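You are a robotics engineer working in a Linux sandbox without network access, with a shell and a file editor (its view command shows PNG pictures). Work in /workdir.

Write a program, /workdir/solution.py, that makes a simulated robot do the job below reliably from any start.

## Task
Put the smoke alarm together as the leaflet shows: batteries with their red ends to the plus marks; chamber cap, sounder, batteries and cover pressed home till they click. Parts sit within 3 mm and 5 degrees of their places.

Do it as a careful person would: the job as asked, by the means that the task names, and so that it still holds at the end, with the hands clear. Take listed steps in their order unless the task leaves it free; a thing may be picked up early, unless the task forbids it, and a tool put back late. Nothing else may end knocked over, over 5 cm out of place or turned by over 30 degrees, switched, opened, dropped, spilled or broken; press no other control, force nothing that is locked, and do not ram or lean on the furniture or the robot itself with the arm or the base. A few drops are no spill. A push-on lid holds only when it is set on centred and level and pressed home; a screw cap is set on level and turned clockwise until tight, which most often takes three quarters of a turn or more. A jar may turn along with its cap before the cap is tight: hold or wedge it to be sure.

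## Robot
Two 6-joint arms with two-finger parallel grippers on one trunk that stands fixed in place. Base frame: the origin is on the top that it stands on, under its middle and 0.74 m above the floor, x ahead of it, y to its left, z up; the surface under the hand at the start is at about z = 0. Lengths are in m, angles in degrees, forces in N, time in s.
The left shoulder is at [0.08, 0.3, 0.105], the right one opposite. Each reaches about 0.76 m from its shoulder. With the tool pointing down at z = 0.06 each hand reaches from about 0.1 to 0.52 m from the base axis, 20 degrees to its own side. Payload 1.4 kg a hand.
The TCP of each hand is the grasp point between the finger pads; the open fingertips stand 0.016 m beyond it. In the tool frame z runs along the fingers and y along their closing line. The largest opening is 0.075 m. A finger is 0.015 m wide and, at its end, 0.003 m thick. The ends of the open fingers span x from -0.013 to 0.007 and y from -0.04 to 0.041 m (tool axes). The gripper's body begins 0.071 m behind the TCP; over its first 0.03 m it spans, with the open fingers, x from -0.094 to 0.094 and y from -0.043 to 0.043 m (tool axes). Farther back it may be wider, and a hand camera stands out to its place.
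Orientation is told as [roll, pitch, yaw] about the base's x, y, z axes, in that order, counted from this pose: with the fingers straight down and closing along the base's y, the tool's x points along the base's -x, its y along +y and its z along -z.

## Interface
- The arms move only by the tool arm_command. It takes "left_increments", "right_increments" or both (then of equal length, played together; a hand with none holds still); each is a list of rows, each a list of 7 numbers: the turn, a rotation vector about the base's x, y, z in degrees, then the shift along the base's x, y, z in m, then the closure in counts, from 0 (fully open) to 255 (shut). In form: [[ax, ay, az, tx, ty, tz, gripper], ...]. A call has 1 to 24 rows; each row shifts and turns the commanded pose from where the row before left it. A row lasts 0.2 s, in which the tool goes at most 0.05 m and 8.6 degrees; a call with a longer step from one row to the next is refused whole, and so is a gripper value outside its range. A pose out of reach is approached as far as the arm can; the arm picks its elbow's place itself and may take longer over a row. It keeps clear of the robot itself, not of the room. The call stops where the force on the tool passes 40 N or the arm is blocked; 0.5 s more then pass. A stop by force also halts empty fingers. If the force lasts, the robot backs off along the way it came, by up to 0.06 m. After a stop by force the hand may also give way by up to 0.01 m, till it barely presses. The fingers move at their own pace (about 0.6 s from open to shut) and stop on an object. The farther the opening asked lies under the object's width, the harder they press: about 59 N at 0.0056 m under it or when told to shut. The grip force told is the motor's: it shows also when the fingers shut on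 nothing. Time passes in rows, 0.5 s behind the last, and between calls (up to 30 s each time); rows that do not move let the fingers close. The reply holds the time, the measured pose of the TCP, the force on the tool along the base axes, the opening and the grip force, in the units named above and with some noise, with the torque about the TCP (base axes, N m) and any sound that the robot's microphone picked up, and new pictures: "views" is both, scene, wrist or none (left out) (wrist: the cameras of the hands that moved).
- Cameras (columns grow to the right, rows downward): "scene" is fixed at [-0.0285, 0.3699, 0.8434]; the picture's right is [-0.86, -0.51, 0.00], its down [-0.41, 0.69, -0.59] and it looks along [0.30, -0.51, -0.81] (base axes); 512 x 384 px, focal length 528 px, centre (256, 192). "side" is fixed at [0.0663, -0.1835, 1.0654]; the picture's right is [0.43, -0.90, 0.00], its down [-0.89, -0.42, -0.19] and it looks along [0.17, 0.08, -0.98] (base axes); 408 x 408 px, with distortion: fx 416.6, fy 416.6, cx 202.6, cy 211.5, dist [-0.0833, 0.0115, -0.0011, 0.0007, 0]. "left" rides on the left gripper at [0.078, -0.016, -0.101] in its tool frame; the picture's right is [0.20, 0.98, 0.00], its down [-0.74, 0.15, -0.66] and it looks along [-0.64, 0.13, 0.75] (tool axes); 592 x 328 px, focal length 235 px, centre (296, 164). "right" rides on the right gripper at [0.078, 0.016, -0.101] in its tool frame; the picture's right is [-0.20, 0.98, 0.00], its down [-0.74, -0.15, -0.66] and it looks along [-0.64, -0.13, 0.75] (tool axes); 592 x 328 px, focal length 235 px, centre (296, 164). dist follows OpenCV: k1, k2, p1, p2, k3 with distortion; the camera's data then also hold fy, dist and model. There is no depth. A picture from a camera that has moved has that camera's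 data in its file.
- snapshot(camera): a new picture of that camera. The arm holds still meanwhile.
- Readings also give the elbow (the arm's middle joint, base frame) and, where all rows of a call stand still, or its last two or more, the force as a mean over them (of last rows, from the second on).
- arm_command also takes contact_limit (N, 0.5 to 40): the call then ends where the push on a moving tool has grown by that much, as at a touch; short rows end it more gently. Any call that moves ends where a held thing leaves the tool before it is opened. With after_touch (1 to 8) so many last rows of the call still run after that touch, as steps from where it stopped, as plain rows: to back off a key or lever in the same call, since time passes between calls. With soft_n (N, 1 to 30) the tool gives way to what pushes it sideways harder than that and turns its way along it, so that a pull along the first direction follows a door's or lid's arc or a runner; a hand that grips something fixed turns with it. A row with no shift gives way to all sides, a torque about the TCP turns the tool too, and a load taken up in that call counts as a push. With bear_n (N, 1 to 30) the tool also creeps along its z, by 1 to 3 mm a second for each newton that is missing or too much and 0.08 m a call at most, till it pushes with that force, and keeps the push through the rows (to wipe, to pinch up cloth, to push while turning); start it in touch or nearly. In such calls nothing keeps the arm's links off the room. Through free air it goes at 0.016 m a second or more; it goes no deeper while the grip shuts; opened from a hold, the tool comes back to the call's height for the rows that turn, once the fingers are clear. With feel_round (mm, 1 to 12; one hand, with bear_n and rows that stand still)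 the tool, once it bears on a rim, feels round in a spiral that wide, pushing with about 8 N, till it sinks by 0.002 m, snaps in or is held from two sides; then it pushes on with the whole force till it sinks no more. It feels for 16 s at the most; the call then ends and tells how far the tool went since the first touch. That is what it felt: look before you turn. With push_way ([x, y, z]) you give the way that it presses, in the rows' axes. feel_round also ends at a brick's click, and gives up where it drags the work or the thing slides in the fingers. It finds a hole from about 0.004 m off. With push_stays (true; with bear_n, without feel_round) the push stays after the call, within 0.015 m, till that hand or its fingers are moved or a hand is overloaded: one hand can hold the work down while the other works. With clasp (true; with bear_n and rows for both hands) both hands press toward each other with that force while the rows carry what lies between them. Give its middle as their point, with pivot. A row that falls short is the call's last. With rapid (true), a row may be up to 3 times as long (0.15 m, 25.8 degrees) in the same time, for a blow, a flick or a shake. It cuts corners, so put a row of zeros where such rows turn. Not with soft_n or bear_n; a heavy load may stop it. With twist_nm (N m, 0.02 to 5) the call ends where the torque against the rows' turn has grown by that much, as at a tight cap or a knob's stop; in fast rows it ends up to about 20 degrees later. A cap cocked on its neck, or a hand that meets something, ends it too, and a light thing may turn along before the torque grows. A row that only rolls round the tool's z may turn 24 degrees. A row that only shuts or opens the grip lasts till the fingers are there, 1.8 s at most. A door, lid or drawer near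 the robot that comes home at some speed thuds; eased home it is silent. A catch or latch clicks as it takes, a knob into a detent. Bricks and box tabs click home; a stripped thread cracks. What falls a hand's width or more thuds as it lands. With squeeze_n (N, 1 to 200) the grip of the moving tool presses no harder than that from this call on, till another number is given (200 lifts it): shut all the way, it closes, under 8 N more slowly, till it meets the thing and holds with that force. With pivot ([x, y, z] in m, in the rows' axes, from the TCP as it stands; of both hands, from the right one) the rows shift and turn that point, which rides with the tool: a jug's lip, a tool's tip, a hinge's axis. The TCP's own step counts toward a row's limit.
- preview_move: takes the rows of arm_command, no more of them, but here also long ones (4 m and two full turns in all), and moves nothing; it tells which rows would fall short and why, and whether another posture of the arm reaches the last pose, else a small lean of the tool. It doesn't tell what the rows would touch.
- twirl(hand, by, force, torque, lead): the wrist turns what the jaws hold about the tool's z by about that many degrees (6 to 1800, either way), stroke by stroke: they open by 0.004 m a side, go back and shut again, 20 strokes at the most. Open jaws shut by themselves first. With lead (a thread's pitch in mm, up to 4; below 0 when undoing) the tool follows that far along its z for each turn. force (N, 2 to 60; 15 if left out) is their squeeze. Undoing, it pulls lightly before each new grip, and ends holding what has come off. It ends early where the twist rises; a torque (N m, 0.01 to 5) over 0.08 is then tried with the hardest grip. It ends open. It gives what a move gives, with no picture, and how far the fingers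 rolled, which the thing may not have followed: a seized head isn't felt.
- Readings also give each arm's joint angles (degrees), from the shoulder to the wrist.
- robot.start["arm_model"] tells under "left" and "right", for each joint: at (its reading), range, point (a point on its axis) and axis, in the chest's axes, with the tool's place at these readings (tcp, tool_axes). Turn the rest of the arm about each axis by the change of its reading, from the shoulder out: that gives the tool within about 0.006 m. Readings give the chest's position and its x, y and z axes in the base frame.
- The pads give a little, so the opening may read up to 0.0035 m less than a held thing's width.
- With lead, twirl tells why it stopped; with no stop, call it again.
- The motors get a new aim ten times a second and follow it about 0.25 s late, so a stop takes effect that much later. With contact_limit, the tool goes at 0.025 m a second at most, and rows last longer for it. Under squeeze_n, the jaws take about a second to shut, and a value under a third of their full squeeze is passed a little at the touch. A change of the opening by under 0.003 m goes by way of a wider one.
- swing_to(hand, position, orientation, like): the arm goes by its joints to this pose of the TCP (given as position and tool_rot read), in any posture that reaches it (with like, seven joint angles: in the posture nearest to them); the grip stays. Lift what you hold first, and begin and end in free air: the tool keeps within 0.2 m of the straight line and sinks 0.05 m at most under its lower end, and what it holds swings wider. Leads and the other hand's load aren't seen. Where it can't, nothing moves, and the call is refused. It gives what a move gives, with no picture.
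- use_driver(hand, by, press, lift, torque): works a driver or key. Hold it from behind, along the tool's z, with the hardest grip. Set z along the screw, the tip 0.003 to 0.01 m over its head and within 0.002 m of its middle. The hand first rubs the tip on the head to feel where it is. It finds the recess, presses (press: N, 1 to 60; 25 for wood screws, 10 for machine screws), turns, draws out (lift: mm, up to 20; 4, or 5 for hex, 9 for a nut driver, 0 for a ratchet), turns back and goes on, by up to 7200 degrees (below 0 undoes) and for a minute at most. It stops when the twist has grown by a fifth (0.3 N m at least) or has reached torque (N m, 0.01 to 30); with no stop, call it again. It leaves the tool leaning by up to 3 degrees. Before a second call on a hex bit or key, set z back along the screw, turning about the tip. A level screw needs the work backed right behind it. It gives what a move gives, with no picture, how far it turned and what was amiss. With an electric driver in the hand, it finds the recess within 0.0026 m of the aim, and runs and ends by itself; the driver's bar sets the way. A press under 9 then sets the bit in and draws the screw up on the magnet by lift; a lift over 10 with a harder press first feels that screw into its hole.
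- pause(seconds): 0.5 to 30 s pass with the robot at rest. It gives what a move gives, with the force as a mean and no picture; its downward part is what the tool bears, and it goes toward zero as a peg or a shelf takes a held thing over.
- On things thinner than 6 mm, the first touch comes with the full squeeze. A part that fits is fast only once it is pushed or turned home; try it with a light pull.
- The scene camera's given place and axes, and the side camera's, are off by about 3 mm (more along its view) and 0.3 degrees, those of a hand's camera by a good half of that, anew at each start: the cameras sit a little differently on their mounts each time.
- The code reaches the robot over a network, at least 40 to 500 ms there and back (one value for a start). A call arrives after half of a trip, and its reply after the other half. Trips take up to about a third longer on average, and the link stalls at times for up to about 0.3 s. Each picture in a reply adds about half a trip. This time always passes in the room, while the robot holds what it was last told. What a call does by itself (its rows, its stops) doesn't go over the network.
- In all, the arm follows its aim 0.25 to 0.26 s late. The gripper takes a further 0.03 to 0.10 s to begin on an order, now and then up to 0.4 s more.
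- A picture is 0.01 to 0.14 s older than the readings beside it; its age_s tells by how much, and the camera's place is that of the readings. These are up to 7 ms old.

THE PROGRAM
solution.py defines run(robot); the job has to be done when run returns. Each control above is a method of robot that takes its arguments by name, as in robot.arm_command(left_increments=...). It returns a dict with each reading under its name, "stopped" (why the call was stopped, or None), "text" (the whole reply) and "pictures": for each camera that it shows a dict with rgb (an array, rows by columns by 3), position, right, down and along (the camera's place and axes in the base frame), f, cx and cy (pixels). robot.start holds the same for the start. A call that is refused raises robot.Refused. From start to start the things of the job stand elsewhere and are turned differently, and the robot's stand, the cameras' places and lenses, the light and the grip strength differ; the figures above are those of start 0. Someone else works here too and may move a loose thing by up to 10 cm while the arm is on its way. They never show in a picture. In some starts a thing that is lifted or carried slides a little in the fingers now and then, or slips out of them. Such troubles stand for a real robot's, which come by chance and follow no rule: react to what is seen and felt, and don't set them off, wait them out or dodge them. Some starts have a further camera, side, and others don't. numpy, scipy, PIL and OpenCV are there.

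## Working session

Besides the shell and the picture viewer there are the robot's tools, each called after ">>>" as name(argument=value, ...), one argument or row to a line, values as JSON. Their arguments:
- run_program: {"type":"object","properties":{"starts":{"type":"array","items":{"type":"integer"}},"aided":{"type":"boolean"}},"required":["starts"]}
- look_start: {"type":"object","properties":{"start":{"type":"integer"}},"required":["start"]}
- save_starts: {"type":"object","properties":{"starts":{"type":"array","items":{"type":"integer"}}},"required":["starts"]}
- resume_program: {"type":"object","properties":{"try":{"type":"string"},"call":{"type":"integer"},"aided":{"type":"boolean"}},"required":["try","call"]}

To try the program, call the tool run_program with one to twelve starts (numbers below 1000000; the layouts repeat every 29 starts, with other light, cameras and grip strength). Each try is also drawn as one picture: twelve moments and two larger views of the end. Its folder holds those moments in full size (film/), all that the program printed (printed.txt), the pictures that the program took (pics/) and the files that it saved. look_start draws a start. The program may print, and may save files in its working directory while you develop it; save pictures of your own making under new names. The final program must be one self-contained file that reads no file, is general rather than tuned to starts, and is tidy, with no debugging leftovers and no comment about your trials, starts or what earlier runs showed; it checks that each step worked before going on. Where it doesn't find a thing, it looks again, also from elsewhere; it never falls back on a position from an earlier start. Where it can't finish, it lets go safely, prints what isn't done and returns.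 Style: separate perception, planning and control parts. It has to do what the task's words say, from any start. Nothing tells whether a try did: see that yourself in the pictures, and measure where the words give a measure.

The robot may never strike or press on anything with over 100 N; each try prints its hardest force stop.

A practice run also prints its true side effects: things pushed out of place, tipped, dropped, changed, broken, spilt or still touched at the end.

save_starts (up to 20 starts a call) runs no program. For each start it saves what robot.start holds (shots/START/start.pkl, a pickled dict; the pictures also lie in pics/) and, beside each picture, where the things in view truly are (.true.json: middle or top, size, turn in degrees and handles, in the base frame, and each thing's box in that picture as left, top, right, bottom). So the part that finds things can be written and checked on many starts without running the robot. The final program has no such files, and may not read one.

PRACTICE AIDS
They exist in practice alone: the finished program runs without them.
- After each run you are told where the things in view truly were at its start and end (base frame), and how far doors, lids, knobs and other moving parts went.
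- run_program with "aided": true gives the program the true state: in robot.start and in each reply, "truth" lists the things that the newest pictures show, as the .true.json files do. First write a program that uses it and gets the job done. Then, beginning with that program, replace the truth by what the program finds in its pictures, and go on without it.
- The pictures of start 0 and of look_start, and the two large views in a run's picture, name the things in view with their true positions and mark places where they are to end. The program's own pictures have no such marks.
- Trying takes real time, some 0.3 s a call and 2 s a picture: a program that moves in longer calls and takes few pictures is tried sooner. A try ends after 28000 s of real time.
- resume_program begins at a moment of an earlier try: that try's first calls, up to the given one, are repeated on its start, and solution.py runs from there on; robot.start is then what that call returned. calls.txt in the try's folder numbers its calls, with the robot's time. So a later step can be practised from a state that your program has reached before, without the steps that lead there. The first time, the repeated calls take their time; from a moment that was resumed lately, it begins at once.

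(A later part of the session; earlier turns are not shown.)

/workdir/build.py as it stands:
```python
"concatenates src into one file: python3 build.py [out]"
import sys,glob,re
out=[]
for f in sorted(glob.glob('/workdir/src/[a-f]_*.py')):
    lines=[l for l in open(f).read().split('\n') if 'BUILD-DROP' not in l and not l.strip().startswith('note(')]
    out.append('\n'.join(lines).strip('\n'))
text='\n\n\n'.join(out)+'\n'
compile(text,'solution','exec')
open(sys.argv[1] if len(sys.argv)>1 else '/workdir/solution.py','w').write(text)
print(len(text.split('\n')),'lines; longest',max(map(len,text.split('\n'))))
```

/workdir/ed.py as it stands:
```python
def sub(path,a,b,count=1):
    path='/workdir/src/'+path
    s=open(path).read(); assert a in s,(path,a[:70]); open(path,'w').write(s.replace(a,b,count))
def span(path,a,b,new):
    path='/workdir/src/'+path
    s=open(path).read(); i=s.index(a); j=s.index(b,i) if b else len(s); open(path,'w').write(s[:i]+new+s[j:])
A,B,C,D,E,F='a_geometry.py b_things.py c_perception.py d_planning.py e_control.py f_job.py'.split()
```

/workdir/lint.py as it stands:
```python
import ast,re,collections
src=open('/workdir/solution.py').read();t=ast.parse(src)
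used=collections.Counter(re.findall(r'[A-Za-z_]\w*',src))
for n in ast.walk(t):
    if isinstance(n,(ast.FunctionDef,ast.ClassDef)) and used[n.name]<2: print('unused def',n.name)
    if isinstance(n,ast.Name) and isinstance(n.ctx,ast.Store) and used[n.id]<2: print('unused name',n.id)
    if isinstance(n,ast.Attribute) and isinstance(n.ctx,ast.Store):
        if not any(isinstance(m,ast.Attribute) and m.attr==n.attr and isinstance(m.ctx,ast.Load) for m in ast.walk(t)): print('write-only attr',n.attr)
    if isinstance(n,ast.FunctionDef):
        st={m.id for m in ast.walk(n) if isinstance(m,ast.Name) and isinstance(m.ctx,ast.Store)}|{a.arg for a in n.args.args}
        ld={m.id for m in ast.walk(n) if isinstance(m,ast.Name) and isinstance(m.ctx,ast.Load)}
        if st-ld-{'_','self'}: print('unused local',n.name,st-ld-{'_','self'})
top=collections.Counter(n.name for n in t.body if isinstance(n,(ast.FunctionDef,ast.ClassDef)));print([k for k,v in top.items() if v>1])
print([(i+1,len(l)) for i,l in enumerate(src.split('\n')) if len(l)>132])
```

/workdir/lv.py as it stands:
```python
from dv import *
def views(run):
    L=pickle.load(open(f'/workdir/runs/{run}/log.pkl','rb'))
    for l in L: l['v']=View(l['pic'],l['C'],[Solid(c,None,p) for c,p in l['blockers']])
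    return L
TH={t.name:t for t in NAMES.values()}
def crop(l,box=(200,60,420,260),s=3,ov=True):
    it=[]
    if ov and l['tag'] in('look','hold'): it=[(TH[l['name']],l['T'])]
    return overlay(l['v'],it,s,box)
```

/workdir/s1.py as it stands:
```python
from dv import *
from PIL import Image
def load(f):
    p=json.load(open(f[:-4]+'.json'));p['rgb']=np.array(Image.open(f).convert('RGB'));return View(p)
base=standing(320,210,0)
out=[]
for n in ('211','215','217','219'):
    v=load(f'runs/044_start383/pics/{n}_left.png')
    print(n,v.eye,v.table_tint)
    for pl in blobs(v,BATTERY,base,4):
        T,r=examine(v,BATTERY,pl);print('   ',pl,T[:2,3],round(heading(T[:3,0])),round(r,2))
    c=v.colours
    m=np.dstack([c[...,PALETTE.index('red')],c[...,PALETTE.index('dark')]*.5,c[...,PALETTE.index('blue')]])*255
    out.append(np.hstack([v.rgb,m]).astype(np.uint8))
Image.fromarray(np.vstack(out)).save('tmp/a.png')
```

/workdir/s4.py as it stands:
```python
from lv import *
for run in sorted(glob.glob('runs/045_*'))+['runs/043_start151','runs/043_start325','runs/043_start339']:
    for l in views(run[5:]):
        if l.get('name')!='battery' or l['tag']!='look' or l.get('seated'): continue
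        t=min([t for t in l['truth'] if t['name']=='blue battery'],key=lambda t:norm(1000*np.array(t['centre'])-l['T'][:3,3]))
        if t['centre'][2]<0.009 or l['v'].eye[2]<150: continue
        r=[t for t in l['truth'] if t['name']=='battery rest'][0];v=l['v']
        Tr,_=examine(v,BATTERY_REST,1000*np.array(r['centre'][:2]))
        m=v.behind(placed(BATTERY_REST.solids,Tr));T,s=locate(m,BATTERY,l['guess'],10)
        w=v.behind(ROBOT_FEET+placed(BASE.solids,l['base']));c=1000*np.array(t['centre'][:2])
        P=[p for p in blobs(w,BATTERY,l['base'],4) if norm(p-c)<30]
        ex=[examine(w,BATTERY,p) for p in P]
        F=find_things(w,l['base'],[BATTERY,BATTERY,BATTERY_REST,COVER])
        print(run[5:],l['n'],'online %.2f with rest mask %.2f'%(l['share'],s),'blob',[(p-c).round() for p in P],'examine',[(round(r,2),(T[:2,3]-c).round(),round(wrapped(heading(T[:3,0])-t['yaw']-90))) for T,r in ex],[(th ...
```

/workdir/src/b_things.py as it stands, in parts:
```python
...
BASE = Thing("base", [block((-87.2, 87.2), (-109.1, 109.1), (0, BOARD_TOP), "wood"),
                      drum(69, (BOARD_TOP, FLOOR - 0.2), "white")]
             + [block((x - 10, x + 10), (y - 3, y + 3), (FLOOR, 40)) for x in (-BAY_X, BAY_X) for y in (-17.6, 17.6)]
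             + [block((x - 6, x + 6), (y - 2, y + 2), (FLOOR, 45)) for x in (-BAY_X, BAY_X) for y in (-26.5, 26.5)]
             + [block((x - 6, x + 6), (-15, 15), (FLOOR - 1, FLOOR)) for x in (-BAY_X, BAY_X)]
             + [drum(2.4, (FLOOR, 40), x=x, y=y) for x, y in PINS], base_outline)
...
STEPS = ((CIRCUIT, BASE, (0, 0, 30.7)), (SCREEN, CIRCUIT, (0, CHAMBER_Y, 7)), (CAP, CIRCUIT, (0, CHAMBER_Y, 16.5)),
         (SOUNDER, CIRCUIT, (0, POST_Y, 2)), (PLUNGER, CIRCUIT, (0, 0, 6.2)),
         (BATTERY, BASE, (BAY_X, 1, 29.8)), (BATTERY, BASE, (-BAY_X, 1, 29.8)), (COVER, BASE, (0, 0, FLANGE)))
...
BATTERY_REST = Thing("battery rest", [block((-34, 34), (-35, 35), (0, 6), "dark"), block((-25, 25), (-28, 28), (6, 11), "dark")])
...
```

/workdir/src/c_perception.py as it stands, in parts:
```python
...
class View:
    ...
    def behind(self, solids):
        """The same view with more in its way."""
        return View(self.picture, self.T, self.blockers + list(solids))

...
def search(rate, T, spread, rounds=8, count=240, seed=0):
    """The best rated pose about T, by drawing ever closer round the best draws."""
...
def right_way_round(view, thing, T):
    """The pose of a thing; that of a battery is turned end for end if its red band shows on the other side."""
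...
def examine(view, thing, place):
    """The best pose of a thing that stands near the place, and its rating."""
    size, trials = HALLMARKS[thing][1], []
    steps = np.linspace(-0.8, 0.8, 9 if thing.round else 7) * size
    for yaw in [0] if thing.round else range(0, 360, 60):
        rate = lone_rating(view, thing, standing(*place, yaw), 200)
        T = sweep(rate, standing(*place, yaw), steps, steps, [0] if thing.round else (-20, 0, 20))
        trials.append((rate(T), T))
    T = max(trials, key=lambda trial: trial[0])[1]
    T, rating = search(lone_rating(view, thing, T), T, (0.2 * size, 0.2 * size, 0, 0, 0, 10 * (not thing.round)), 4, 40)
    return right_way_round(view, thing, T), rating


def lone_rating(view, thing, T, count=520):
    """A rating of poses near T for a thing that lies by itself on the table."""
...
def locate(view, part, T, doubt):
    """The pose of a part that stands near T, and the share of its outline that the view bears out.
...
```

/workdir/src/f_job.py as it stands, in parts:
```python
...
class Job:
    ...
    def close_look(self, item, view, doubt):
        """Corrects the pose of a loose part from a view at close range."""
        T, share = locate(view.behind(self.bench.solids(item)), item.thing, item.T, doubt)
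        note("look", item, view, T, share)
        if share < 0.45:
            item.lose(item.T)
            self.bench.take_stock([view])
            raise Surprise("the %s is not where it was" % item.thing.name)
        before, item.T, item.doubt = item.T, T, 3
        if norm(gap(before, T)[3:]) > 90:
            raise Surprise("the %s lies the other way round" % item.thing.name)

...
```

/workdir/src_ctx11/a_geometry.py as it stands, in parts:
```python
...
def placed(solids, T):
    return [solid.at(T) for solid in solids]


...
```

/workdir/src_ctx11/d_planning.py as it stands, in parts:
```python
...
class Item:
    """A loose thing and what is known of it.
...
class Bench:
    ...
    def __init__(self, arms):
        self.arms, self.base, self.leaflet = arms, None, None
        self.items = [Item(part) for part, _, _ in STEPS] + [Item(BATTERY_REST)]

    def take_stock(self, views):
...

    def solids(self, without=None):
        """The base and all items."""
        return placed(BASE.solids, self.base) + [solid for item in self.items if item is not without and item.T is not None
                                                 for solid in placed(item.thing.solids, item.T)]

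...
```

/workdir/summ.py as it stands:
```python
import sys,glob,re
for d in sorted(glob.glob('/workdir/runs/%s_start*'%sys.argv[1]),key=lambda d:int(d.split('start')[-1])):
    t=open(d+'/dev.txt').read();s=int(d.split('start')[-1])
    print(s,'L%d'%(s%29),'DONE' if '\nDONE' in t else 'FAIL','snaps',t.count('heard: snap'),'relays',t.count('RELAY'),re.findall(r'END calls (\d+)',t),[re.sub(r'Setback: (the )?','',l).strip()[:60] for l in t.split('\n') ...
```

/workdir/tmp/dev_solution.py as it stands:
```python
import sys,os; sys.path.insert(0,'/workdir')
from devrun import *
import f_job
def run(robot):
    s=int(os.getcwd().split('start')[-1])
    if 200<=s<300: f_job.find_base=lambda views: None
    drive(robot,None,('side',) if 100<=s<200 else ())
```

```bash
cd /workdir && grep -n "\.solids(" src/*.py && python3 - <<'EOF'
from ed import *
sub(C,'''    T = max(trials, key=lambda trial: trial[0])[1]
    T, rating = search(lone_rating(view, thing, T), T, (0.2 * size, 0.2 * size, 0, 0, 0, 10 * (not thing.round)), 4, 40)
    return right_way_round(view, thing, T), rating
''','''    T = right_way_round(view, thing, max(trials, key=lambda trial: trial[0])[1])
    return search(lone_rating(view, thing, T), T, (0.2 * size, 0.2 * size, 0, 0, 0, 10 * (not thing.round)), 4, 40)
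''')
sub(D,'''    def solids(self, without=None):
        """The base and all items."""
        return placed(BASE.solids, self.base) + [solid for item in self.items if item is not without and item.T is not None
''','''    def solids(self, *without):
        """The base and all items."""
        return placed(BASE.solids, self.base) + [solid for item in self.items if item not in without and item.T is not None
''')
sub(D,'''        self.items = [Item(part) for part, _, _ in STEPS] + [Item(BATTERY_REST)]
''','''        self.rest = Item(BATTERY_REST)
        self.items = [Item(part) for part, _, _ in STEPS] + [self.rest]
''')
sub(F,'''        """Corrects the pose of a loose part from a view at close range."""
        T, share = locate(view.behind(self.bench.solids(item)), item.thing, item.T, doubt)''','''        """Corrects the pose of a loose part from a view at close range; it may lie on the rest, which is too flat to hide it."""
        T, share = locate(view.behind(self.bench.solids(item, self.bench.rest)), item.thing, item.T, doubt)''')
EOF
python3 s4.py | sed 's/array//g; s/online.*blob/blob/'; python3 s1.py; grep -n "BATTERY_REST" src/*.py
```

```text
src/d_planning.py:107:        for solids, balls in ((ROBOT_FEET, ~big), (self.solids(without), hand)):
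src/d_planning.py:370:    room = np.min([solid.clearance(spots) for solid in bench.solids(item) + ROBOT_FEET + [bench.easel()]], 0) - item.thing.radius
src/f_job.py:60:        blockers = ROBOT_FEET + [solid for arm in self.bench.arms for solid in arm.solids()]
src/f_job.py:65:        others = [solid for other in self.bench.arms if other is not arm for solid in other.solids()]
src/f_job.py:66:        return arm.look().behind(arm.solids()[:1] + others)
src/f_job.py:127:        T, share = locate(view.behind(self.bench.solids(item)), item.thing, item.T, doubt)
045_start122 198 blob [([19., -3.])] examine [(0.57, ([ 1., -3.]), 0)] [('battery', 0.57), ('battery rest', 0.52)]
045_start122 202 blob [([19., -3.])] examine [(0.59, ([ 1., -3.]), 1)] [('battery', 0.59), ('battery rest', 0.58)]
045_start122 285 blob [([19., -3.])] examine [(0.57, ([ 2., -2.]), -2)] [('battery', 0.57), ('battery rest', 0.59)]
045_start180 196 blob [([18., -4.])] examine [(0.5, ([-0., -4.]), 0)] [('battery', 0.5), ('battery rest', 0.64)]
045_start180 211 blob [([18., -4.])] examine [(0.45, ([ 2., -2.]), 0)] [('battery', 0.45), ('battery rest', 0.58)]
045_start180 226 blob [([18., -4.])] examine [(0.48, ([-0., -4.]), 2)] [('battery', 0.48), ('battery rest', 0.55)]
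045_start180 279 blob [([18., -4.])] examine [(0.54, ([-1., -3.]), -1)] [('battery', 0.54), ('battery rest', 0.54)]
045_start380 276 blob [([ 17., -18.])] examine [(0.54, ([ 3., -2.]), 2)] [('battery', 0.54), ('battery rest', 0.76)]
045_start383 184 blob [([15., -7.])] examine [(0.57, ([ 0., -3.]), -2)] [('battery', 0.57), ('battery rest', 0.65)]
045_start383 189 blob [([19., -7.])] examine [(0.57, ([ 1., -5.]), 0)] [('cover', 0.58), ('battery', 0.57)]
045_start397 190 blob [([ -1., -10.])] examine [(0.56, ([ 0., -5.]), -3)] [('battery', 0.56), ('battery', 0.46), ('battery rest', 0.53)]
045_start409 274 blob [([ 5., -2.])] examine [(0.55, ([ 2., -4.]), 0)] [('battery', 0.55), ('battery rest', 0.78)]
045_start412 189 blob [([20., -3.])] examine [(0.47, ([ 3., -1.]), -1)] [('battery', 0.47), ('battery rest', 0.57)]
045_start412 193 blob [([20.,  1.])] examine [(0.51, ([5., 1.]), 2)] [('battery', 0.51), ('battery rest', 0.62)]
045_start412 197 blob [([24.,  1.])] examine [(0.53, ([5., 0.]), 1)] [('battery', 0.53), ('battery rest', 0.57)]
045_start412 253 blob [([24.,  1.])] examine [(0.51, ([ 6., -1.]), 0)] [('cover', 0.72), ('battery', 0.51)]
045_start412 271 blob [([20., -3.])] examine [(0.52, ([ 4., -3.]), 1)] [('cover', 0.59), ('battery', 0.52)]
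045_start441 184 blob [([19., -3.])] examine [(0.52, ([ 1., -3.]), 0)] [('battery', 0.52), ('battery rest', 0.52)]
043_start151 188 blob [([19., -3.])] examine [(0.52, ([ 2., -3.]), 0)] [('battery', 0.52), ('battery rest', 0.5)]
043_start325 186 blob [([20., -3.])] examine [(0.52, ([3., 0.]), 1)] [('battery', 0.52), ('battery rest', 0.75)]
043_start339 170 blob [([ -1., -10.])] examine [(0.54, ([-1., -7.]), -2)] [('battery', 0.54), ('battery', 0.4)]
211 [304.2 281.2 209. ] [ 0.2  -0.14  4.74]
    [148. -54.] [144.22 -73.51] -4 0.67
    [360.  -6.] [361.92  -2.67] -97 0.27
215 [302.9  -3.3 176.7] [ 0.22 -0.17  4.55]
    [384.   6.] [367.07   8.56] -90 0.52
217 [296.2  -7.  142.5] [ 0.22 -0.17  4.52]
    [384.   6.] [365.7    8.94] -89 0.5
219 [297.2  -6.1 126.1] [ 0.21 -0.16  4.6 ]
    [384.   6.] [368.48   8.66] -90 0.43
src/b_things.py:282:BATTERY_REST = Thing("battery rest", [block((-34, 34), (-35, 35), (0, 6), "dark"), block((-25, 25), (-28, 28), (6, 11), "dark")])
src/b_things.py:287:             BATTERY_REST: ("dark", 38, 6, 0.48), SOUNDER: ("cream", 15, 11, 0.38), PLUNGER: ("red", 12, 25, 0.5),
src/d_planning.py:39:        self.rest = Item(BATTERY_REST)
```

```bash
cd /workdir && python3 build.py tmp/built_v5.py && cp tmp/dev_solution.py solution.py
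```

```text
2043 lines; longest 131
```

>>> run_program(
  starts=[383,412,122,180],
  aided=true,
)

```text
start 383: the program ran to its end; ended at 651 s after 356 calls; force stops 0; side effects: none; picture: runs/046_start383/film.png
truly, at the start (base frame, m): circuit board middle [0.27, 0.459, 0.013], turned -135.0 degrees; insect screen middle [0.428, 0.546, 0.005], turned -104.0 degrees; red test plunger middle [0.175, 0.555, 0.022], turned 122.0 degrees; chamber cap middle [0.159, 0.258, 0.006], turned -84.0 degrees; sounder middle [0.161, 0.13, 0.008], turned -7.0 degrees; blue battery middle [0.364, 0.013, 0.013], turned -179.0 degrees; blue battery middle [0.146, -0.088, 0.007], turned -91.0 degrees; alarm cover middle [0.401, -0.19, 0.027], turned -18.0 degrees; leaflet middle [0.587, 0.28, 0.133], turned -78.0 degrees; battery rest middle [0.332, 0.04, 0.006], turned -84.0 degrees
truly, at the end (base frame, m): circuit board middle [0.319, 0.211, 0.043], turned -90.0 degrees; red test plunger middle [0.319, 0.211, 0.058], turned -44.0 degrees; chamber cap middle [0.319, 0.179, 0.053], turned -130.0 degrees; sounder middle [0.319, 0.243, 0.04], turned 83.0 degrees; blue battery middle [0.364, 0.21, 0.037], turned -89.0 degrees; blue battery middle [0.276, 0.21, 0.037], turned -90.0 degrees; alarm cover middle [0.32, 0.21, 0.049], turned 42.0 degrees; battery rest middle [0.332, 0.04, 0.006], turned -84.0 degrees; white pizza box lid flap middle [0.21, -0.682, 0.002], turned to 0.0 degrees (shut 90.0, open 0.0); leaflet middle [0.587, 0.28, 0.133], turned -78.0 degrees
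truly, parts that move: white pizza box lid flap turns from 90 (shut) to 0 (open) degrees: 0 at the start, 0 to 0 on the way, 0 at the end

start 412: the program ran to its end; ended at 724 s after 406 calls; force stops 0; side effects: none; picture: runs/046_start412/film.png
truly, at the start (base frame, m): circuit board middle [0.27, 0.459, 0.013], turned -135.0 degrees; insect screen middle [0.428, 0.546, 0.005], turned -104.0 degrees; red test plunger middle [0.175, 0.555, 0.022], turned 122.0 degrees; chamber cap middle [0.159, 0.258, 0.006], turned -84.0 degrees; sounder middle [0.161, 0.13, 0.008], turned -7.0 degrees; blue battery middle [0.364, 0.013, 0.013], turned -179.0 degrees; blue battery middle [0.146, -0.088, 0.007], turned -91.0 degrees; alarm cover middle [0.401, -0.19, 0.027], turned -18.0 degrees; leaflet middle [0.587, 0.28, 0.133], turned -78.0 degrees; battery rest middle [0.332, 0.04, 0.006], turned -84.0 degrees; white pizza box lid flap middle [0.21, -0.682, 0.002], turned to 0.0 degrees (shut 90.0, open 0.0)
truly, at the end (base frame, m): circuit board middle [0.319, 0.209, 0.043], turned -90.0 degrees; insect screen middle [0.32, 0.176, 0.042], turned -180.0 degrees; red test plunger middle [0.319, 0.209, 0.058], turned -45.0 degrees; chamber cap middle [0.319, 0.177, 0.053], turned -129.0 degrees; sounder middle [0.319, 0.241, 0.04], turned 83.0 degrees; blue battery middle [0.364, 0.21, 0.037], turned -90.0 degrees; blue battery middle [0.276, 0.21, 0.037], turned -89.0 degrees; alarm cover middle [0.32, 0.21, 0.049], turned 160.0 degrees; battery rest middle [0.332, 0.04, 0.006], turned -84.0 degrees; white pizza box lid flap middle [0.21, -0.682, 0.002], turned to 0.0 degrees (shut 90.0, open 0.0); leaflet middle [0.587, 0.28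, 0.133], turned -78.0 degrees
truly, parts that move: white pizza box lid flap turns from 90 (shut) to 0 (open) degrees: 0 at the start, 0 to 0 on the way, 0 at the end
Setback: the cover slipped out of the fingers.

start 122: the program ran to its end; ended at 588 s after 351 calls; force stops 0; side effects: none; picture: runs/046_start122/film.png
truly, at the start (base frame, m): circuit board middle [0.27, 0.459, 0.013], turned -135.0 degrees; insect screen middle [0.428, 0.546, 0.005], turned -104.0 degrees; red test plunger middle [0.175, 0.555, 0.022], turned 122.0 degrees; chamber cap middle [0.159, 0.258, 0.006], turned -84.0 degrees; sounder middle [0.161, 0.13, 0.008], turned -7.0 degrees; blue battery middle [0.364, 0.013, 0.013], turned -179.0 degrees; blue battery middle [0.146, -0.088, 0.007], turned -91.0 degrees; alarm cover middle [0.401, -0.19, 0.027], turned -18.0 degrees; leaflet middle [0.587, 0.28, 0.133], turned -78.0 degrees; battery rest middle [0.332, 0.04, 0.006], turned -84.0 degrees
truly, at the end (base frame, m): circuit board middle [0.319, 0.209, 0.043], turned -90.0 degrees; insect screen middle [0.32, 0.176, 0.042], turned 180.0 degrees; red test plunger middle [0.32, 0.209, 0.058], turned -44.0 degrees; chamber cap middle [0.319, 0.177, 0.053], turned -129.0 degrees; sounder middle [0.319, 0.241, 0.04], turned 83.0 degrees; blue battery middle [0.276, 0.21, 0.037], turned -90.0 degrees; alarm cover middle [0.32, 0.21, 0.049], turned 42.0 degrees; battery rest middle [0.332, 0.04, 0.006], turned -84.0 degrees; white pizza box lid flap middle [0.21, -0.682, 0.002], turned to 0.0 degrees (shut 90.0, open 0.0); leaflet middle [0.587, 0.28, 0.133], turned -78.0 degrees
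truly, parts that move: white pizza box lid flap turns from 90 (shut) to 0 (open) degrees: 0 at the start, 0 to 0 on the way, 0 at the end

start 180: the program ran to its end; ended at 791 s after 381 calls; force stops 0; side effects: none; picture: runs/046_start180/film.png
truly, at the start (base frame, m): circuit board middle [0.27, 0.459, 0.013], turned -135.0 degrees; insect screen middle [0.428, 0.546, 0.005], turned -104.0 degrees; red test plunger middle [0.175, 0.555, 0.022], turned 122.0 degrees; chamber cap middle [0.159, 0.258, 0.006], turned -84.0 degrees; sounder middle [0.161, 0.13, 0.008], turned -7.0 degrees; blue battery middle [0.364, 0.013, 0.013], turned -179.0 degrees; blue battery middle [0.146, -0.088, 0.007], turned -91.0 degrees; alarm cover middle [0.401, -0.19, 0.027], turned -18.0 degrees; leaflet middle [0.587, 0.28, 0.133], turned -78.0 degrees; battery rest middle [0.332, 0.04, 0.006], turned -84.0 degrees; white pizza box lid flap middle [0.21, -0.682, 0.002], turned to 0.0 degrees (shut 90.0, open 0.0)
truly, at the end (base frame, m): circuit board middle [0.319, 0.21, 0.043], turned -91.0 degrees; insect screen middle [0.32, 0.177, 0.042], turned -89.0 degrees; red test plunger middle [0.319, 0.21, 0.058], turned -44.0 degrees; sounder middle [0.32, 0.242, 0.04], turned 83.0 degrees; blue battery middle [0.364, 0.21, 0.037], turned -90.0 degrees; blue battery middle [0.276, 0.21, 0.037], turned -89.0 degrees; alarm cover middle [0.32, 0.21, 0.049], turned 42.0 degrees; battery rest middle [0.332, 0.04, 0.006], turned -84.0 degrees; white pizza box lid flap middle [0.21, -0.682, 0.002], turned to 0.0 degrees (shut 90.0, open 0.0); leaflet middle [0.587, 0.28, 0.133], turned -78.0 degrees
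truly, parts that move: white pizza box lid flap turns from 90 (shut) to 0 (open) degrees: 0 at the start, 0 to 0 on the way, 0 at the end
Setback: the insect screen is not where it was.
```

```bash
cd /workdir && python3 build.py && python3 lint.py; cmp solution.py tmp/built_v5.py && echo final_is_v5; rm -rf src_ctx11; cp -r src src_ctx11; python3 summ.py 046; grep -h "look battery.*true" runs/046_*/dev.txt | sed 's/.*true/true/'
```

```text
2043 lines; longest 131
unused local fingers_outline {'eye'}
unused local leaflet_outline {'eye'}
unused def run
[]
[]
final_is_v5
122 L6 DONE snaps 5 relays 2 ['351'] [] []
180 L6 DONE snaps 5 relays 3 ['381'] ['54 insect screen is not where it was'] []
383 L6 DONE snaps 5 relays 2 ['356'] [] []
412 L6 DONE snaps 5 relays 2 ['406'] ['367 cover slipped out of the fingers'] []
true [44.2 -0.6 37. ] yaw -91.0 tilt 10 span [29. 46.]
true [-43.8  -0.6  37. ] yaw -90.0 tilt 4 span [29. 45.]
true [44.  -0.5 37. ] yaw -90.0 tilt 12 span [29. 46.]
true [-44.   -0.8  37. ] yaw -89.0 tilt 6 span [29. 45.]
true [44.2 -0.5 37. ] yaw -89.0 tilt 8 span [29. 46.]
true [-43.8  -0.7  37. ] yaw -90.0 tilt 1 span [30. 45.]
true [43.7 -0.5 37. ] yaw -90.0 tilt 10 span [29. 46.]
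true [-44.3  -0.6  37. ] yaw -89.0 tilt 3 span [30. 45.]
```

```bash
cd /workdir && cmp solution.py tmp/built_v5.py && echo final_is_v5; ls runs | grep -E "start(46[7-9]|4[78][0-9]|490)$"; ls shots 2>/dev/null | grep -E "^(46[7-9]|4[78][0-9]|490)$"; echo checked
```

```text
final_is_v5
checked
```

>>> run_program(
  starts=[467,468,469,470,471,472,473,474,475,476,477,478],
)

```text
start 467: the program ran to its end; ended at 682 s after 358 calls; force stops 0; side effects: none; picture: runs/047_start467/film.png
truly, at the start (base frame, m): circuit board middle [0.294, 0.001, 0.013], turned -66.0 degrees; insect screen middle [0.184, -0.26, 0.005], turned -83.0 degrees; red test plunger middle [0.177, 0.164, 0.022], turned -141.0 degrees; chamber cap middle [0.44, 0.053, 0.006], turned -121.0 degrees; sounder middle [0.452, -0.339, 0.008], turned 1.0 degrees; blue battery middle [0.428, -0.398, 0.007], turned 68.0 degrees; blue battery middle [0.332, -0.425, 0.011], turned 127.0 degrees; alarm cover middle [0.427, -0.658, 0.027], turned -21.0 degrees; battery rest middle [0.317, -0.478, 0.006], turned -78.0 degrees; leaflet middle [0.603, -0.144, 0.133], turned -87.0 degrees
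truly, at the end (base frame, m): circuit board middle [0.321, -0.241, 0.043], turned -90.0 degrees; insect screen middle [0.322, -0.272, 0.042], turned -9.0 degrees; red test plunger middle [0.32, -0.241, 0.058], turned -176.0 degrees; chamber cap middle [0.321, -0.273, 0.053], turned 89.0 degrees; sounder middle [0.321, -0.209, 0.04], turned 91.0 degrees; blue battery middle [0.364, -0.24, 0.037], turned -90.0 degrees; blue battery middle [0.276, -0.24, 0.037], turned -91.0 degrees; alarm cover middle [0.32, -0.24, 0.049], turned -36.0 degrees; battery rest middle [0.317, -0.478, 0.006], turned -78.0 degrees
Setback: there is no free way for the right arm.
The smoke alarm is assembled.

start 468: the program ran to its end; ended at 517 s after 295 calls; force stops 0; side effects: none; picture: runs/047_start468/film.png
truly, at the start (base frame, m): circuit board middle [0.48, 0.015, 0.013], turned 166.0 degrees; insect screen middle [0.144, -0.084, 0.005], turned -27.0 degrees; red test plunger middle [0.457, -0.073, 0.022], turned 55.0 degrees; chamber cap middle [0.343, 0.083, 0.006], turned -125.0 degrees; sounder middle [0.328, 0.151, 0.008], turned -165.0 degrees; blue battery middle [0.282, -0.044, 0.007], turned 102.0 degrees; blue battery middle [0.126, -0.156, 0.007], turned 21.0 degrees; alarm cover middle [0.379, -0.525, 0.027], turned -91.0 degrees; battery rest middle [0.265, -0.375, 0.006], turned -90.0 degrees; leaflet middle [0.618, -0.268, 0.133], turned -90.0 degrees
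truly, at the end (base frame, m): circuit board middle [0.321, -0.191, 0.043], turned -90.0 degrees; insect screen middle [0.321, -0.222, 0.042], turned -28.0 degrees; red test plunger middle [0.32, -0.191, 0.058], turned 95.0 degrees; chamber cap middle [0.321, -0.223, 0.053], turned 82.0 degrees; sounder middle [0.321, -0.159, 0.04], turned 163.0 degrees; blue battery middle [0.364, -0.19, 0.037], turned -90.0 degrees; blue battery middle [0.276, -0.19, 0.037], turned -91.0 degrees; alarm cover middle [0.32, -0.19, 0.049], turned -93.0 degrees; battery rest middle [0.265, -0.375, 0.006], turned -90.0 degrees; leaflet middle [0.618, -0.268, 0.133], turned -90.0 degrees
The smoke alarm is assembled.

start 469: the program ran to its end; ended at 598 s after 354 calls; force stops 0; side effects: none; picture: runs/047_start469/film.png
truly, at the start (base frame, m): circuit board middle [0.247, 0.485, 0.013], turned -113.0 degrees; insect screen middle [0.407, 0.461, 0.005], turned 108.0 degrees; red test plunger middle [0.222, 0.394, 0.022], turned 165.0 degrees; chamber cap middle [0.174, 0.601, 0.006], turned 155.0 degrees; sounder middle [0.34, 0.431, 0.008], turned 67.0 degrees; blue battery middle [0.447, 0.04, 0.007], turned 33.0 degrees; blue battery middle [0.144, 0.204, 0.007], turned 95.0 degrees; alarm cover middle [0.277, -0.177, 0.027], turned -153.0 degrees; battery rest middle [0.265, 0.025, 0.006], turned -90.0 degrees
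truly, at the end (base frame, m): circuit board middle [0.319, 0.21, 0.043], turned -90.0 degrees; insect screen middle [0.318, 0.177, 0.042], turned 32.0 degrees; red test plunger middle [0.319, 0.21, 0.058], turned 47.0 degrees; chamber cap middle [0.319, 0.178, 0.053], turned 50.0 degrees; sounder middle [0.319, 0.242, 0.04], turned 69.0 degrees; blue battery middle [0.364, 0.21, 0.037], turned -90.0 degrees; blue battery middle [0.276, 0.21, 0.037], turned -89.0 degrees; alarm cover middle [0.32, 0.21, 0.049], turned 131.0 degrees; battery rest middle [0.265, 0.025, 0.006], turned -90.0 degrees; white pizza box lid flap middle [0.21, -0.682, 0.002], turned to 0.0 degrees (shut 90.0, open 0.0); leaflet middle [0.592, 0.326, 0.133], turned -96.0 degrees
truly, parts that move: white pizza box lid flap turns from 90 (shut) to 0 (open) degrees: 0 at the start, 0 to 0 on the way, 0 at the end
Setback: the sounder lies otherwise than thought.
Setback: the battery lies otherwise than thought.
The smoke alarm is assembled.

start 470: the program ran to its end; ended at 633 s after 370 calls; force stops 0; side effects: none; picture: runs/047_start470/film.png
truly, at the start (base frame, m): circuit board middle [0.27, 0.459, 0.013], turned -135.0 degrees; insect screen middle [0.428, 0.546, 0.005], turned -104.0 degrees; red test plunger middle [0.175, 0.555, 0.022], turned 122.0 degrees; chamber cap middle [0.159, 0.258, 0.006], turned -84.0 degrees; sounder middle [0.161, 0.13, 0.008], turned -7.0 degrees; blue battery middle [0.364, 0.013, 0.013], turned -179.0 degrees; blue battery middle [0.146, -0.088, 0.007], turned -91.0 degrees; alarm cover middle [0.401, -0.19, 0.027], turned -18.0 degrees; leaflet middle [0.587, 0.28, 0.133], turned -78.0 degrees; battery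 rest middle [0.332, 0.04, 0.006], turned -84.0 degrees
truly, at the end (base frame, m): circuit board middle [0.32, 0.209, 0.043], turned -91.0 degrees; insect screen middle [0.319, 0.176, 0.042], turned 179.0 degrees; red test plunger middle [0.32, 0.21, 0.058], turned -44.0 degrees; chamber cap middle [0.319, 0.177, 0.053], turned -129.0 degrees; sounder middle [0.32, 0.241, 0.04], turned 83.0 degrees; blue battery middle [0.364, 0.21, 0.037], turned -90.0 degrees; blue battery middle [0.276, 0.21, 0.037], turned -89.0 degrees; alarm cover middle [0.32, 0.21, 0.049], turned 42.0 degrees; battery rest middle [0.332, 0.04, 0.006], turned -84.0 degrees; white pizza box lid flap middle [0.21, -0.682, 0.002], turned to 0.0 degrees (shut 90.0, open 0.0); leaflet middle [0.587, 0.28, 0.133], turned -78.0 degrees
truly, parts that move: white pizza box lid flap turns from 90 (shut) to 0 (open) degrees: 0 at the start, 0 to 0 on the way, 0 at the end
The smoke alarm is assembled.

start 471: the program ran to its end; ended at 429 s after 195 calls; force stops 0; side effects: none; picture: runs/047_start471/film.png
truly, at the start (base frame, m): circuit board middle [0.379, 0.615, 0.013], turned -34.0 degrees; insect screen middle [0.345, 0.469, 0.005], turned 16.0 degrees; red test plunger middle [0.208, 0.338, 0.022], turned 128.0 degrees; chamber cap middle [0.57, 0.414, 0.006], turned -90.0 degrees; sounder middle [0.313, 0.402, 0.008], turned -141.0 degrees; blue battery middle [0.098, -0.005, 0.007], turned -140.0 degrees; blue battery middle [0.135, 0.174, 0.007], turned 112.0 degrees; alarm cover middle [0.438, -0.205, 0.027], turned 128.0 degrees; battery rest middle [0.265, 0.025, 0.006], turned -90.0 degrees; white pizza box lid flap middle [0.21, -0.682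, 0.002], turned to 0.0 degrees (shut 90.0, open 0.0)
truly, at the end (base frame, m): circuit board middle [0.32, 0.209, 0.043], turned -90.0 degrees; insect screen middle [0.321, 0.177, 0.042], turned -60.0 degrees; red test plunger middle [0.208, 0.338, 0.022], turned 128.0 degrees; sounder middle [0.313, 0.402, 0.008], turned -141.0 degrees; blue battery middle [0.135, 0.174, 0.007], turned 112.0 degrees; alarm cover middle [0.438, -0.205, 0.027], turned 128.0 degrees; white pizza box lid flap middle [0.21, -0.682, 0.002], turned to 0.0 degrees (shut 90.0, open 0.0)
truly, parts that move: white pizza box lid flap turns from 90 (shut) to 0 (open) degrees: 0 at the start, 0 to 0 on the way, 0 at the end
Setback: the chamber cap lies otherwise than thought.
Setback: the chamber cap seems to be out of reach.
Setback: the chamber cap seems to be out of reach.
Setback: the chamber cap cannot be found.
Setback: there is no place left for the right camera to look from.
Setback: there is no place left for the right camera to look from.
Setback: there is no place left for the right camera to look from.
Setback: there is no place left for the right camera to look from.
Setback: there is no place left for the right camera to look from.
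Setback: there is no place left for the right camera to look from.
Setback: there is no place left for the right camera to look from.
Setback: there is no place left for the right camera to look from.
Setback: there is no place left for the right camera to look from.
Setback: there is no place left for the right camera to look from.
Setback: there is no place left for the right camera to look from.
Setback: there is no place left for the right camera to look from.
Setback: there is no place left for the right camera to look from.
Setback: there is no place left for the right camera to look from.
Setback: there is no place left for the right camera to look from.
Setback: there is no place left for the right camera to look from.
Setback: there is no place left for the right camera to look from.
Setback: there is no place left for the right camera to look from.
Setback: there is no place left for the right camera to look from.
Setback: there is no place left for the right camera to look from.
Stopped: the chamber cap could not be fitted. Not fitted: chamber cap, sounder, plunger, battery, battery, cover.

start 472: the program ran to its end; ended at 715 s after 366 calls; force stops 0; side effects: none; picture: runs/047_start472/film.png
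truly, at the start (base frame, m): circuit board middle [0.391, 0.221, 0.013], turned -151.0 degrees; insect screen middle [0.433, 0.075, 0.005], turned 120.0 degrees; red test plunger middle [0.22, 0.217, 0.022], turned -91.0 degrees; chamber cap middle [0.326, 0.11, 0.006], turned -139.0 degrees; sounder middle [0.113, -0.036, 0.008], turned 3.0 degrees; blue battery middle [0.444, -0.308, 0.007], turned -124.0 degrees; blue battery middle [0.108, -0.128, 0.007], turned 154.0 degrees; alarm cover middle [0.313, -0.44, 0.027], turned -23.0 degrees; battery rest middle [0.265, -0.275, 0.006], turned -90.0 degrees; leaflet middle [0.6, -0.031, 0.133], turned -95.0 degrees
truly, at the end (base frame, m): circuit board middle [0.321, -0.091, 0.043], turned -90.0 degrees; insect screen middle [0.321, -0.122, 0.042], turned 136.0 degrees; red test plunger middle [0.32, -0.091, 0.058], turned -135.0 degrees; chamber cap middle [0.321, -0.123, 0.053], turned 87.0 degrees; sounder middle [0.321, -0.059, 0.04], turned -30.0 degrees; blue battery middle [0.364, -0.09, 0.037], turned -90.0 degrees; blue battery middle [0.276, -0.09, 0.037], turned -89.0 degrees; alarm cover middle [0.32, -0.09, 0.049], turned 68.0 degrees; battery rest middle [0.265, -0.275, 0.006], turned -90.0 degrees
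The smoke alarm is assembled.

start 473: the program ran to its end; ended at 710 s after 425 calls; force stops 0; side effects: none; picture: runs/047_start473/film.png
truly, at the start (base frame, m): circuit board middle [0.161, 0.153, 0.013], turned -129.0 degrees; insect screen middle [0.295, 0.195, 0.005], turned 163.0 degrees; red test plunger middle [0.249, 0.293, 0.022], turned -24.0 degrees; chamber cap middle [0.397, 0.113, 0.006], turned 151.0 degrees; sounder middle [0.392, -0.249, 0.008], turned 65.0 degrees; blue battery middle [0.442, -0.24, 0.007], turned -104.0 degrees; blue battery middle [0.154, -0.021, 0.007], turned 61.0 degrees; alarm cover middle [0.432, -0.52, 0.027], turned 161.0 degrees; battery rest middle [0.265, -0.275, 0.006], turned -90.0 degrees; leaflet middle [0.591, -0.14, 0.133], turned -89.0 degrees
truly, at the end (base frame, m): circuit board middle [0.321, -0.091, 0.043], turned -90.0 degrees; insect screen middle [0.321, -0.122, 0.042], turned 88.0 degrees; red test plunger middle [0.32, -0.09, 0.058], turned -120.0 degrees; chamber cap middle [0.321, -0.123, 0.053], turned 136.0 degrees; sounder middle [0.321, -0.059, 0.04], turned 94.0 degrees; blue battery middle [0.364, -0.09, 0.037], turned -90.0 degrees; blue battery middle [0.276, -0.09, 0.037], turned -91.0 degrees; alarm cover middle [0.32, -0.09, 0.049], turned 147.0 degrees; battery rest middle [0.265, -0.275, 0.006], turned -90.0 degrees; leaflet middle [0.591, -0.14, 0.133], turned -89.0 degrees
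The smoke alarm is assembled.

start 474: the program ran to its end; ended at 486 s after 309 calls; force stops 0; side effects: none; picture: runs/047_start474/film.png
truly, at the start (base frame, m): circuit board middle [0.218, 0.448, 0.013], turned 26.0 degrees; insect screen middle [0.279, 0.357, 0.005], turned 91.0 degrees; red test plunger middle [0.44, 0.423, 0.022], turned 62.0 degrees; chamber cap middle [0.416, 0.351, 0.006], turned -22.0 degrees; sounder middle [0.435, 0.262, 0.008], turned 80.0 degrees; blue battery middle [0.176, 0.334, 0.007], turned 135.0 degrees; blue battery middle [0.136, 0.03, 0.007], turned -4.0 degrees; alarm cover middle [0.318, -0.146, 0.027], turned 178.0 degrees; leaflet middle [0.577, 0.119, 0.133], turned -93.0 degrees; battery rest middle [0.265, 0.025, 0.006], turned -90.0 degrees; white pizza box lid flap middle [0.21, -0.682, 0.002], turned to 0.0 degrees (shut 90.0, open 0.0)
truly, at the end (base frame, m): circuit board middle [0.321, 0.21, 0.043], turned -90.0 degrees; insect screen middle [0.32, 0.177, 0.042], turned 0.0 degrees; red test plunger middle [0.32, 0.21, 0.058], turned -45.0 degrees; chamber cap middle [0.321, 0.178, 0.053], turned -68.0 degrees; sounder middle [0.321, 0.242, 0.04], turned 63.0 degrees; blue battery middle [0.364, 0.21, 0.037], turned -89.0 degrees; alarm cover middle [0.32, 0.21, 0.049], turned -152.0 degrees; battery rest middle [0.265, 0.025, 0.006], turned -90.0 degrees; white pizza box lid flap middle [0.21, -0.682, 0.002], turned to 0.0 degrees (shut 90.0, open 0.0); leaflet middle [0.577, 0.119, 0.133], turned -93.0 degrees
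truly, parts that move: white pizza box lid flap turns from 90 (shut) to 0 (open) degrees: 0 at the start, 0 to 0 on the way, 0 at the end
The smoke alarm is assembled.

start 475: the program ran to its end; ended at 734 s after 374 calls; force stops 0; side effects: none; picture: runs/047_start475/film.png
truly, at the start (base frame, m): circuit board middle [0.135, 0.179, 0.013], turned -10.0 degrees; insect screen middle [0.187, -0.104, 0.005], turned -2.0 degrees; red test plunger middle [0.451, -0.224, 0.022], turned 34.0 degrees; chamber cap middle [0.353, 0.011, 0.006], turned -23.0 degrees; sounder middle [0.366, 0.179, 0.008], turned 72.0 degrees; blue battery middle [0.192, -0.173, 0.007], turned 91.0 degrees; blue battery middle [0.355, -0.452, 0.007], turned -104.0 degrees; alarm cover middle [0.392, -0.624, 0.027], turned 14.0 degrees; battery rest middle [0.265, -0.425, 0.006], turned -90.0 degrees; leaflet middle [0.608, -0.164, 0.133], turned -86.0 degrees
truly, at the end (base frame, m): circuit board middle [0.321, -0.24, 0.043], turned -90.0 degrees; insect screen middle [0.321, -0.273, 0.042], turned -92.0 degrees; red test plunger middle [0.32, -0.24, 0.058], turned 60.0 degrees; sounder middle [0.321, -0.208, 0.04], turned 13.0 degrees; blue battery middle [0.364, -0.24, 0.037], turned -91.0 degrees; blue battery middle [0.276, -0.24, 0.037], turned -90.0 degrees; alarm cover middle [0.32, -0.24, 0.049], turned 119.0 degrees; battery rest middle [0.265, -0.425, 0.006], turned -90.0 degrees
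The smoke alarm is assembled.

start 476: the program ran to its end; ended at 515 s after 313 calls; force stops 0; side effects: none; picture: runs/047_start476/film.png
truly, at the start (base frame, m): circuit board middle [0.189, 0.034, 0.013], turned -156.0 degrees; insect screen middle [0.046, -0.175, 0.005], turned -90.0 degrees; red test plunger middle [0.101, -0.063, 0.022], turned 109.0 degrees; chamber cap middle [0.329, 0.036, 0.006], turned -162.0 degrees; sounder middle [0.082, 0.09, 0.008], turned 163.0 degrees; blue battery middle [0.242, -0.445, 0.007], turned 151.0 degrees; blue battery middle [0.304, -0.337, 0.007], turned -52.0 degrees; alarm cover middle [0.296, -0.591, 0.027], turned 160.0 degrees; leaflet middle [0.519, -0.107, 0.133], turned -88.0 degrees; battery rest middle [0.165, -0.375, 0.006], turned -90.0 degrees
truly, at the end (base frame, m): circuit board middle [0.221, -0.191, 0.043], turned -90.0 degrees; red test plunger middle [0.22, -0.19, 0.058], turned 108.0 degrees; chamber cap middle [0.221, -0.223, 0.053], turned 168.0 degrees; blue battery middle [0.176, -0.19, 0.037], turned -90.0 degrees; blue battery middle [0.264, -0.19, 0.037], turned -90.0 degrees; alarm cover middle [0.22, -0.19, 0.049], turned -94.0 degrees; battery rest middle [0.165, -0.375, 0.006], turned -90.0 degrees; leaflet middle [0.519, -0.107, 0.133], turned -88.0 degrees
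The smoke alarm is assembled.

start 477: the program ran to its end; ended at 736 s after 394 calls; force stops 0; side effects: none; picture: runs/047_start477/film.png
truly, at the start (base frame, m): circuit board middle [0.229, 0.128, 0.013], turned 81.0 degrees; insect screen middle [0.411, -0.258, 0.005], turned 33.0 degrees; red test plunger middle [0.166, 0.007, 0.022], turned 20.0 degrees; chamber cap middle [0.185, 0.286, 0.006], turned 107.0 degrees; sounder middle [0.306, 0.047, 0.008], turned 103.0 degrees; blue battery middle [0.293, -0.387, 0.007], turned -78.0 degrees; blue battery middle [0.076, -0.126, 0.007], turned 3.0 degrees; alarm cover middle [0.122, -0.503, 0.027], turned 50.0 degrees; battery rest middle [0.215, -0.325, 0.006], turned -90.0 degrees; leaflet middle [0.562, -0.055, 0.133], turned -89.0 degrees
truly, at the end (base frame, m): circuit board middle [0.271, -0.14, 0.043], turned -90.0 degrees; insect screen middle [0.272, -0.172, 0.042], turned -26.0 degrees; red test plunger middle [0.27, -0.14, 0.058], turned 20.0 degrees; chamber cap middle [0.271, -0.172, 0.053], turned -45.0 degrees; sounder middle [0.271, -0.108, 0.04], turned 88.0 degrees; blue battery middle [0.226, -0.14, 0.037], turned -90.0 degrees; blue battery middle [0.314, -0.14, 0.037], turned -91.0 degrees; alarm cover middle [0.27, -0.14, 0.049], turned -175.0 degrees; battery rest middle [0.215, -0.325, 0.006], turned -90.0 degrees
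The smoke alarm is assembled.

start 478: the program ran to its end; ended at 506 s after 298 calls; force stops 0; side effects: none; picture: runs/047_start478/film.png
truly, at the start (base frame, m): circuit board middle [0.298, -0.008, 0.013], turned -21.0 degrees; insect screen middle [0.125, -0.17, 0.005], turned 54.0 degrees; red test plunger middle [0.184, 0.115, 0.022], turned -47.0 degrees; chamber cap middle [0.408, -0.063, 0.006], turned -72.0 degrees; sounder middle [0.307, -0.084, 0.008], turned -126.0 degrees; blue battery middle [0.144, -0.269, 0.007], turned -21.0 degrees; blue battery middle [0.452, -0.335, 0.007], turned -131.0 degrees; alarm cover middle [0.414, -0.497, 0.027], turned -86.0 degrees; battery rest middle [0.265, -0.425, 0.006], turned -90.0 degrees; leaflet middle [0.622, -0.217, 0.133], turned -93.0 degrees
truly, at the end (base frame, m): circuit board middle [0.321, -0.24, 0.043], turned -90.0 degrees; red test plunger middle [0.32, -0.24, 0.058], turned 60.0 degrees; blue battery middle [0.276, -0.24, 0.038], turned -89.0 degrees; blue battery middle [0.364, -0.24, 0.037], turned -90.0 degrees; alarm cover middle [0.32, -0.24, 0.049], turned 34.0 degrees; battery rest middle [0.265, -0.425, 0.006], turned -90.0 degrees; leaflet middle [0.622, -0.217, 0.133], turned -93.0 degrees
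The smoke alarm is assembled.
```

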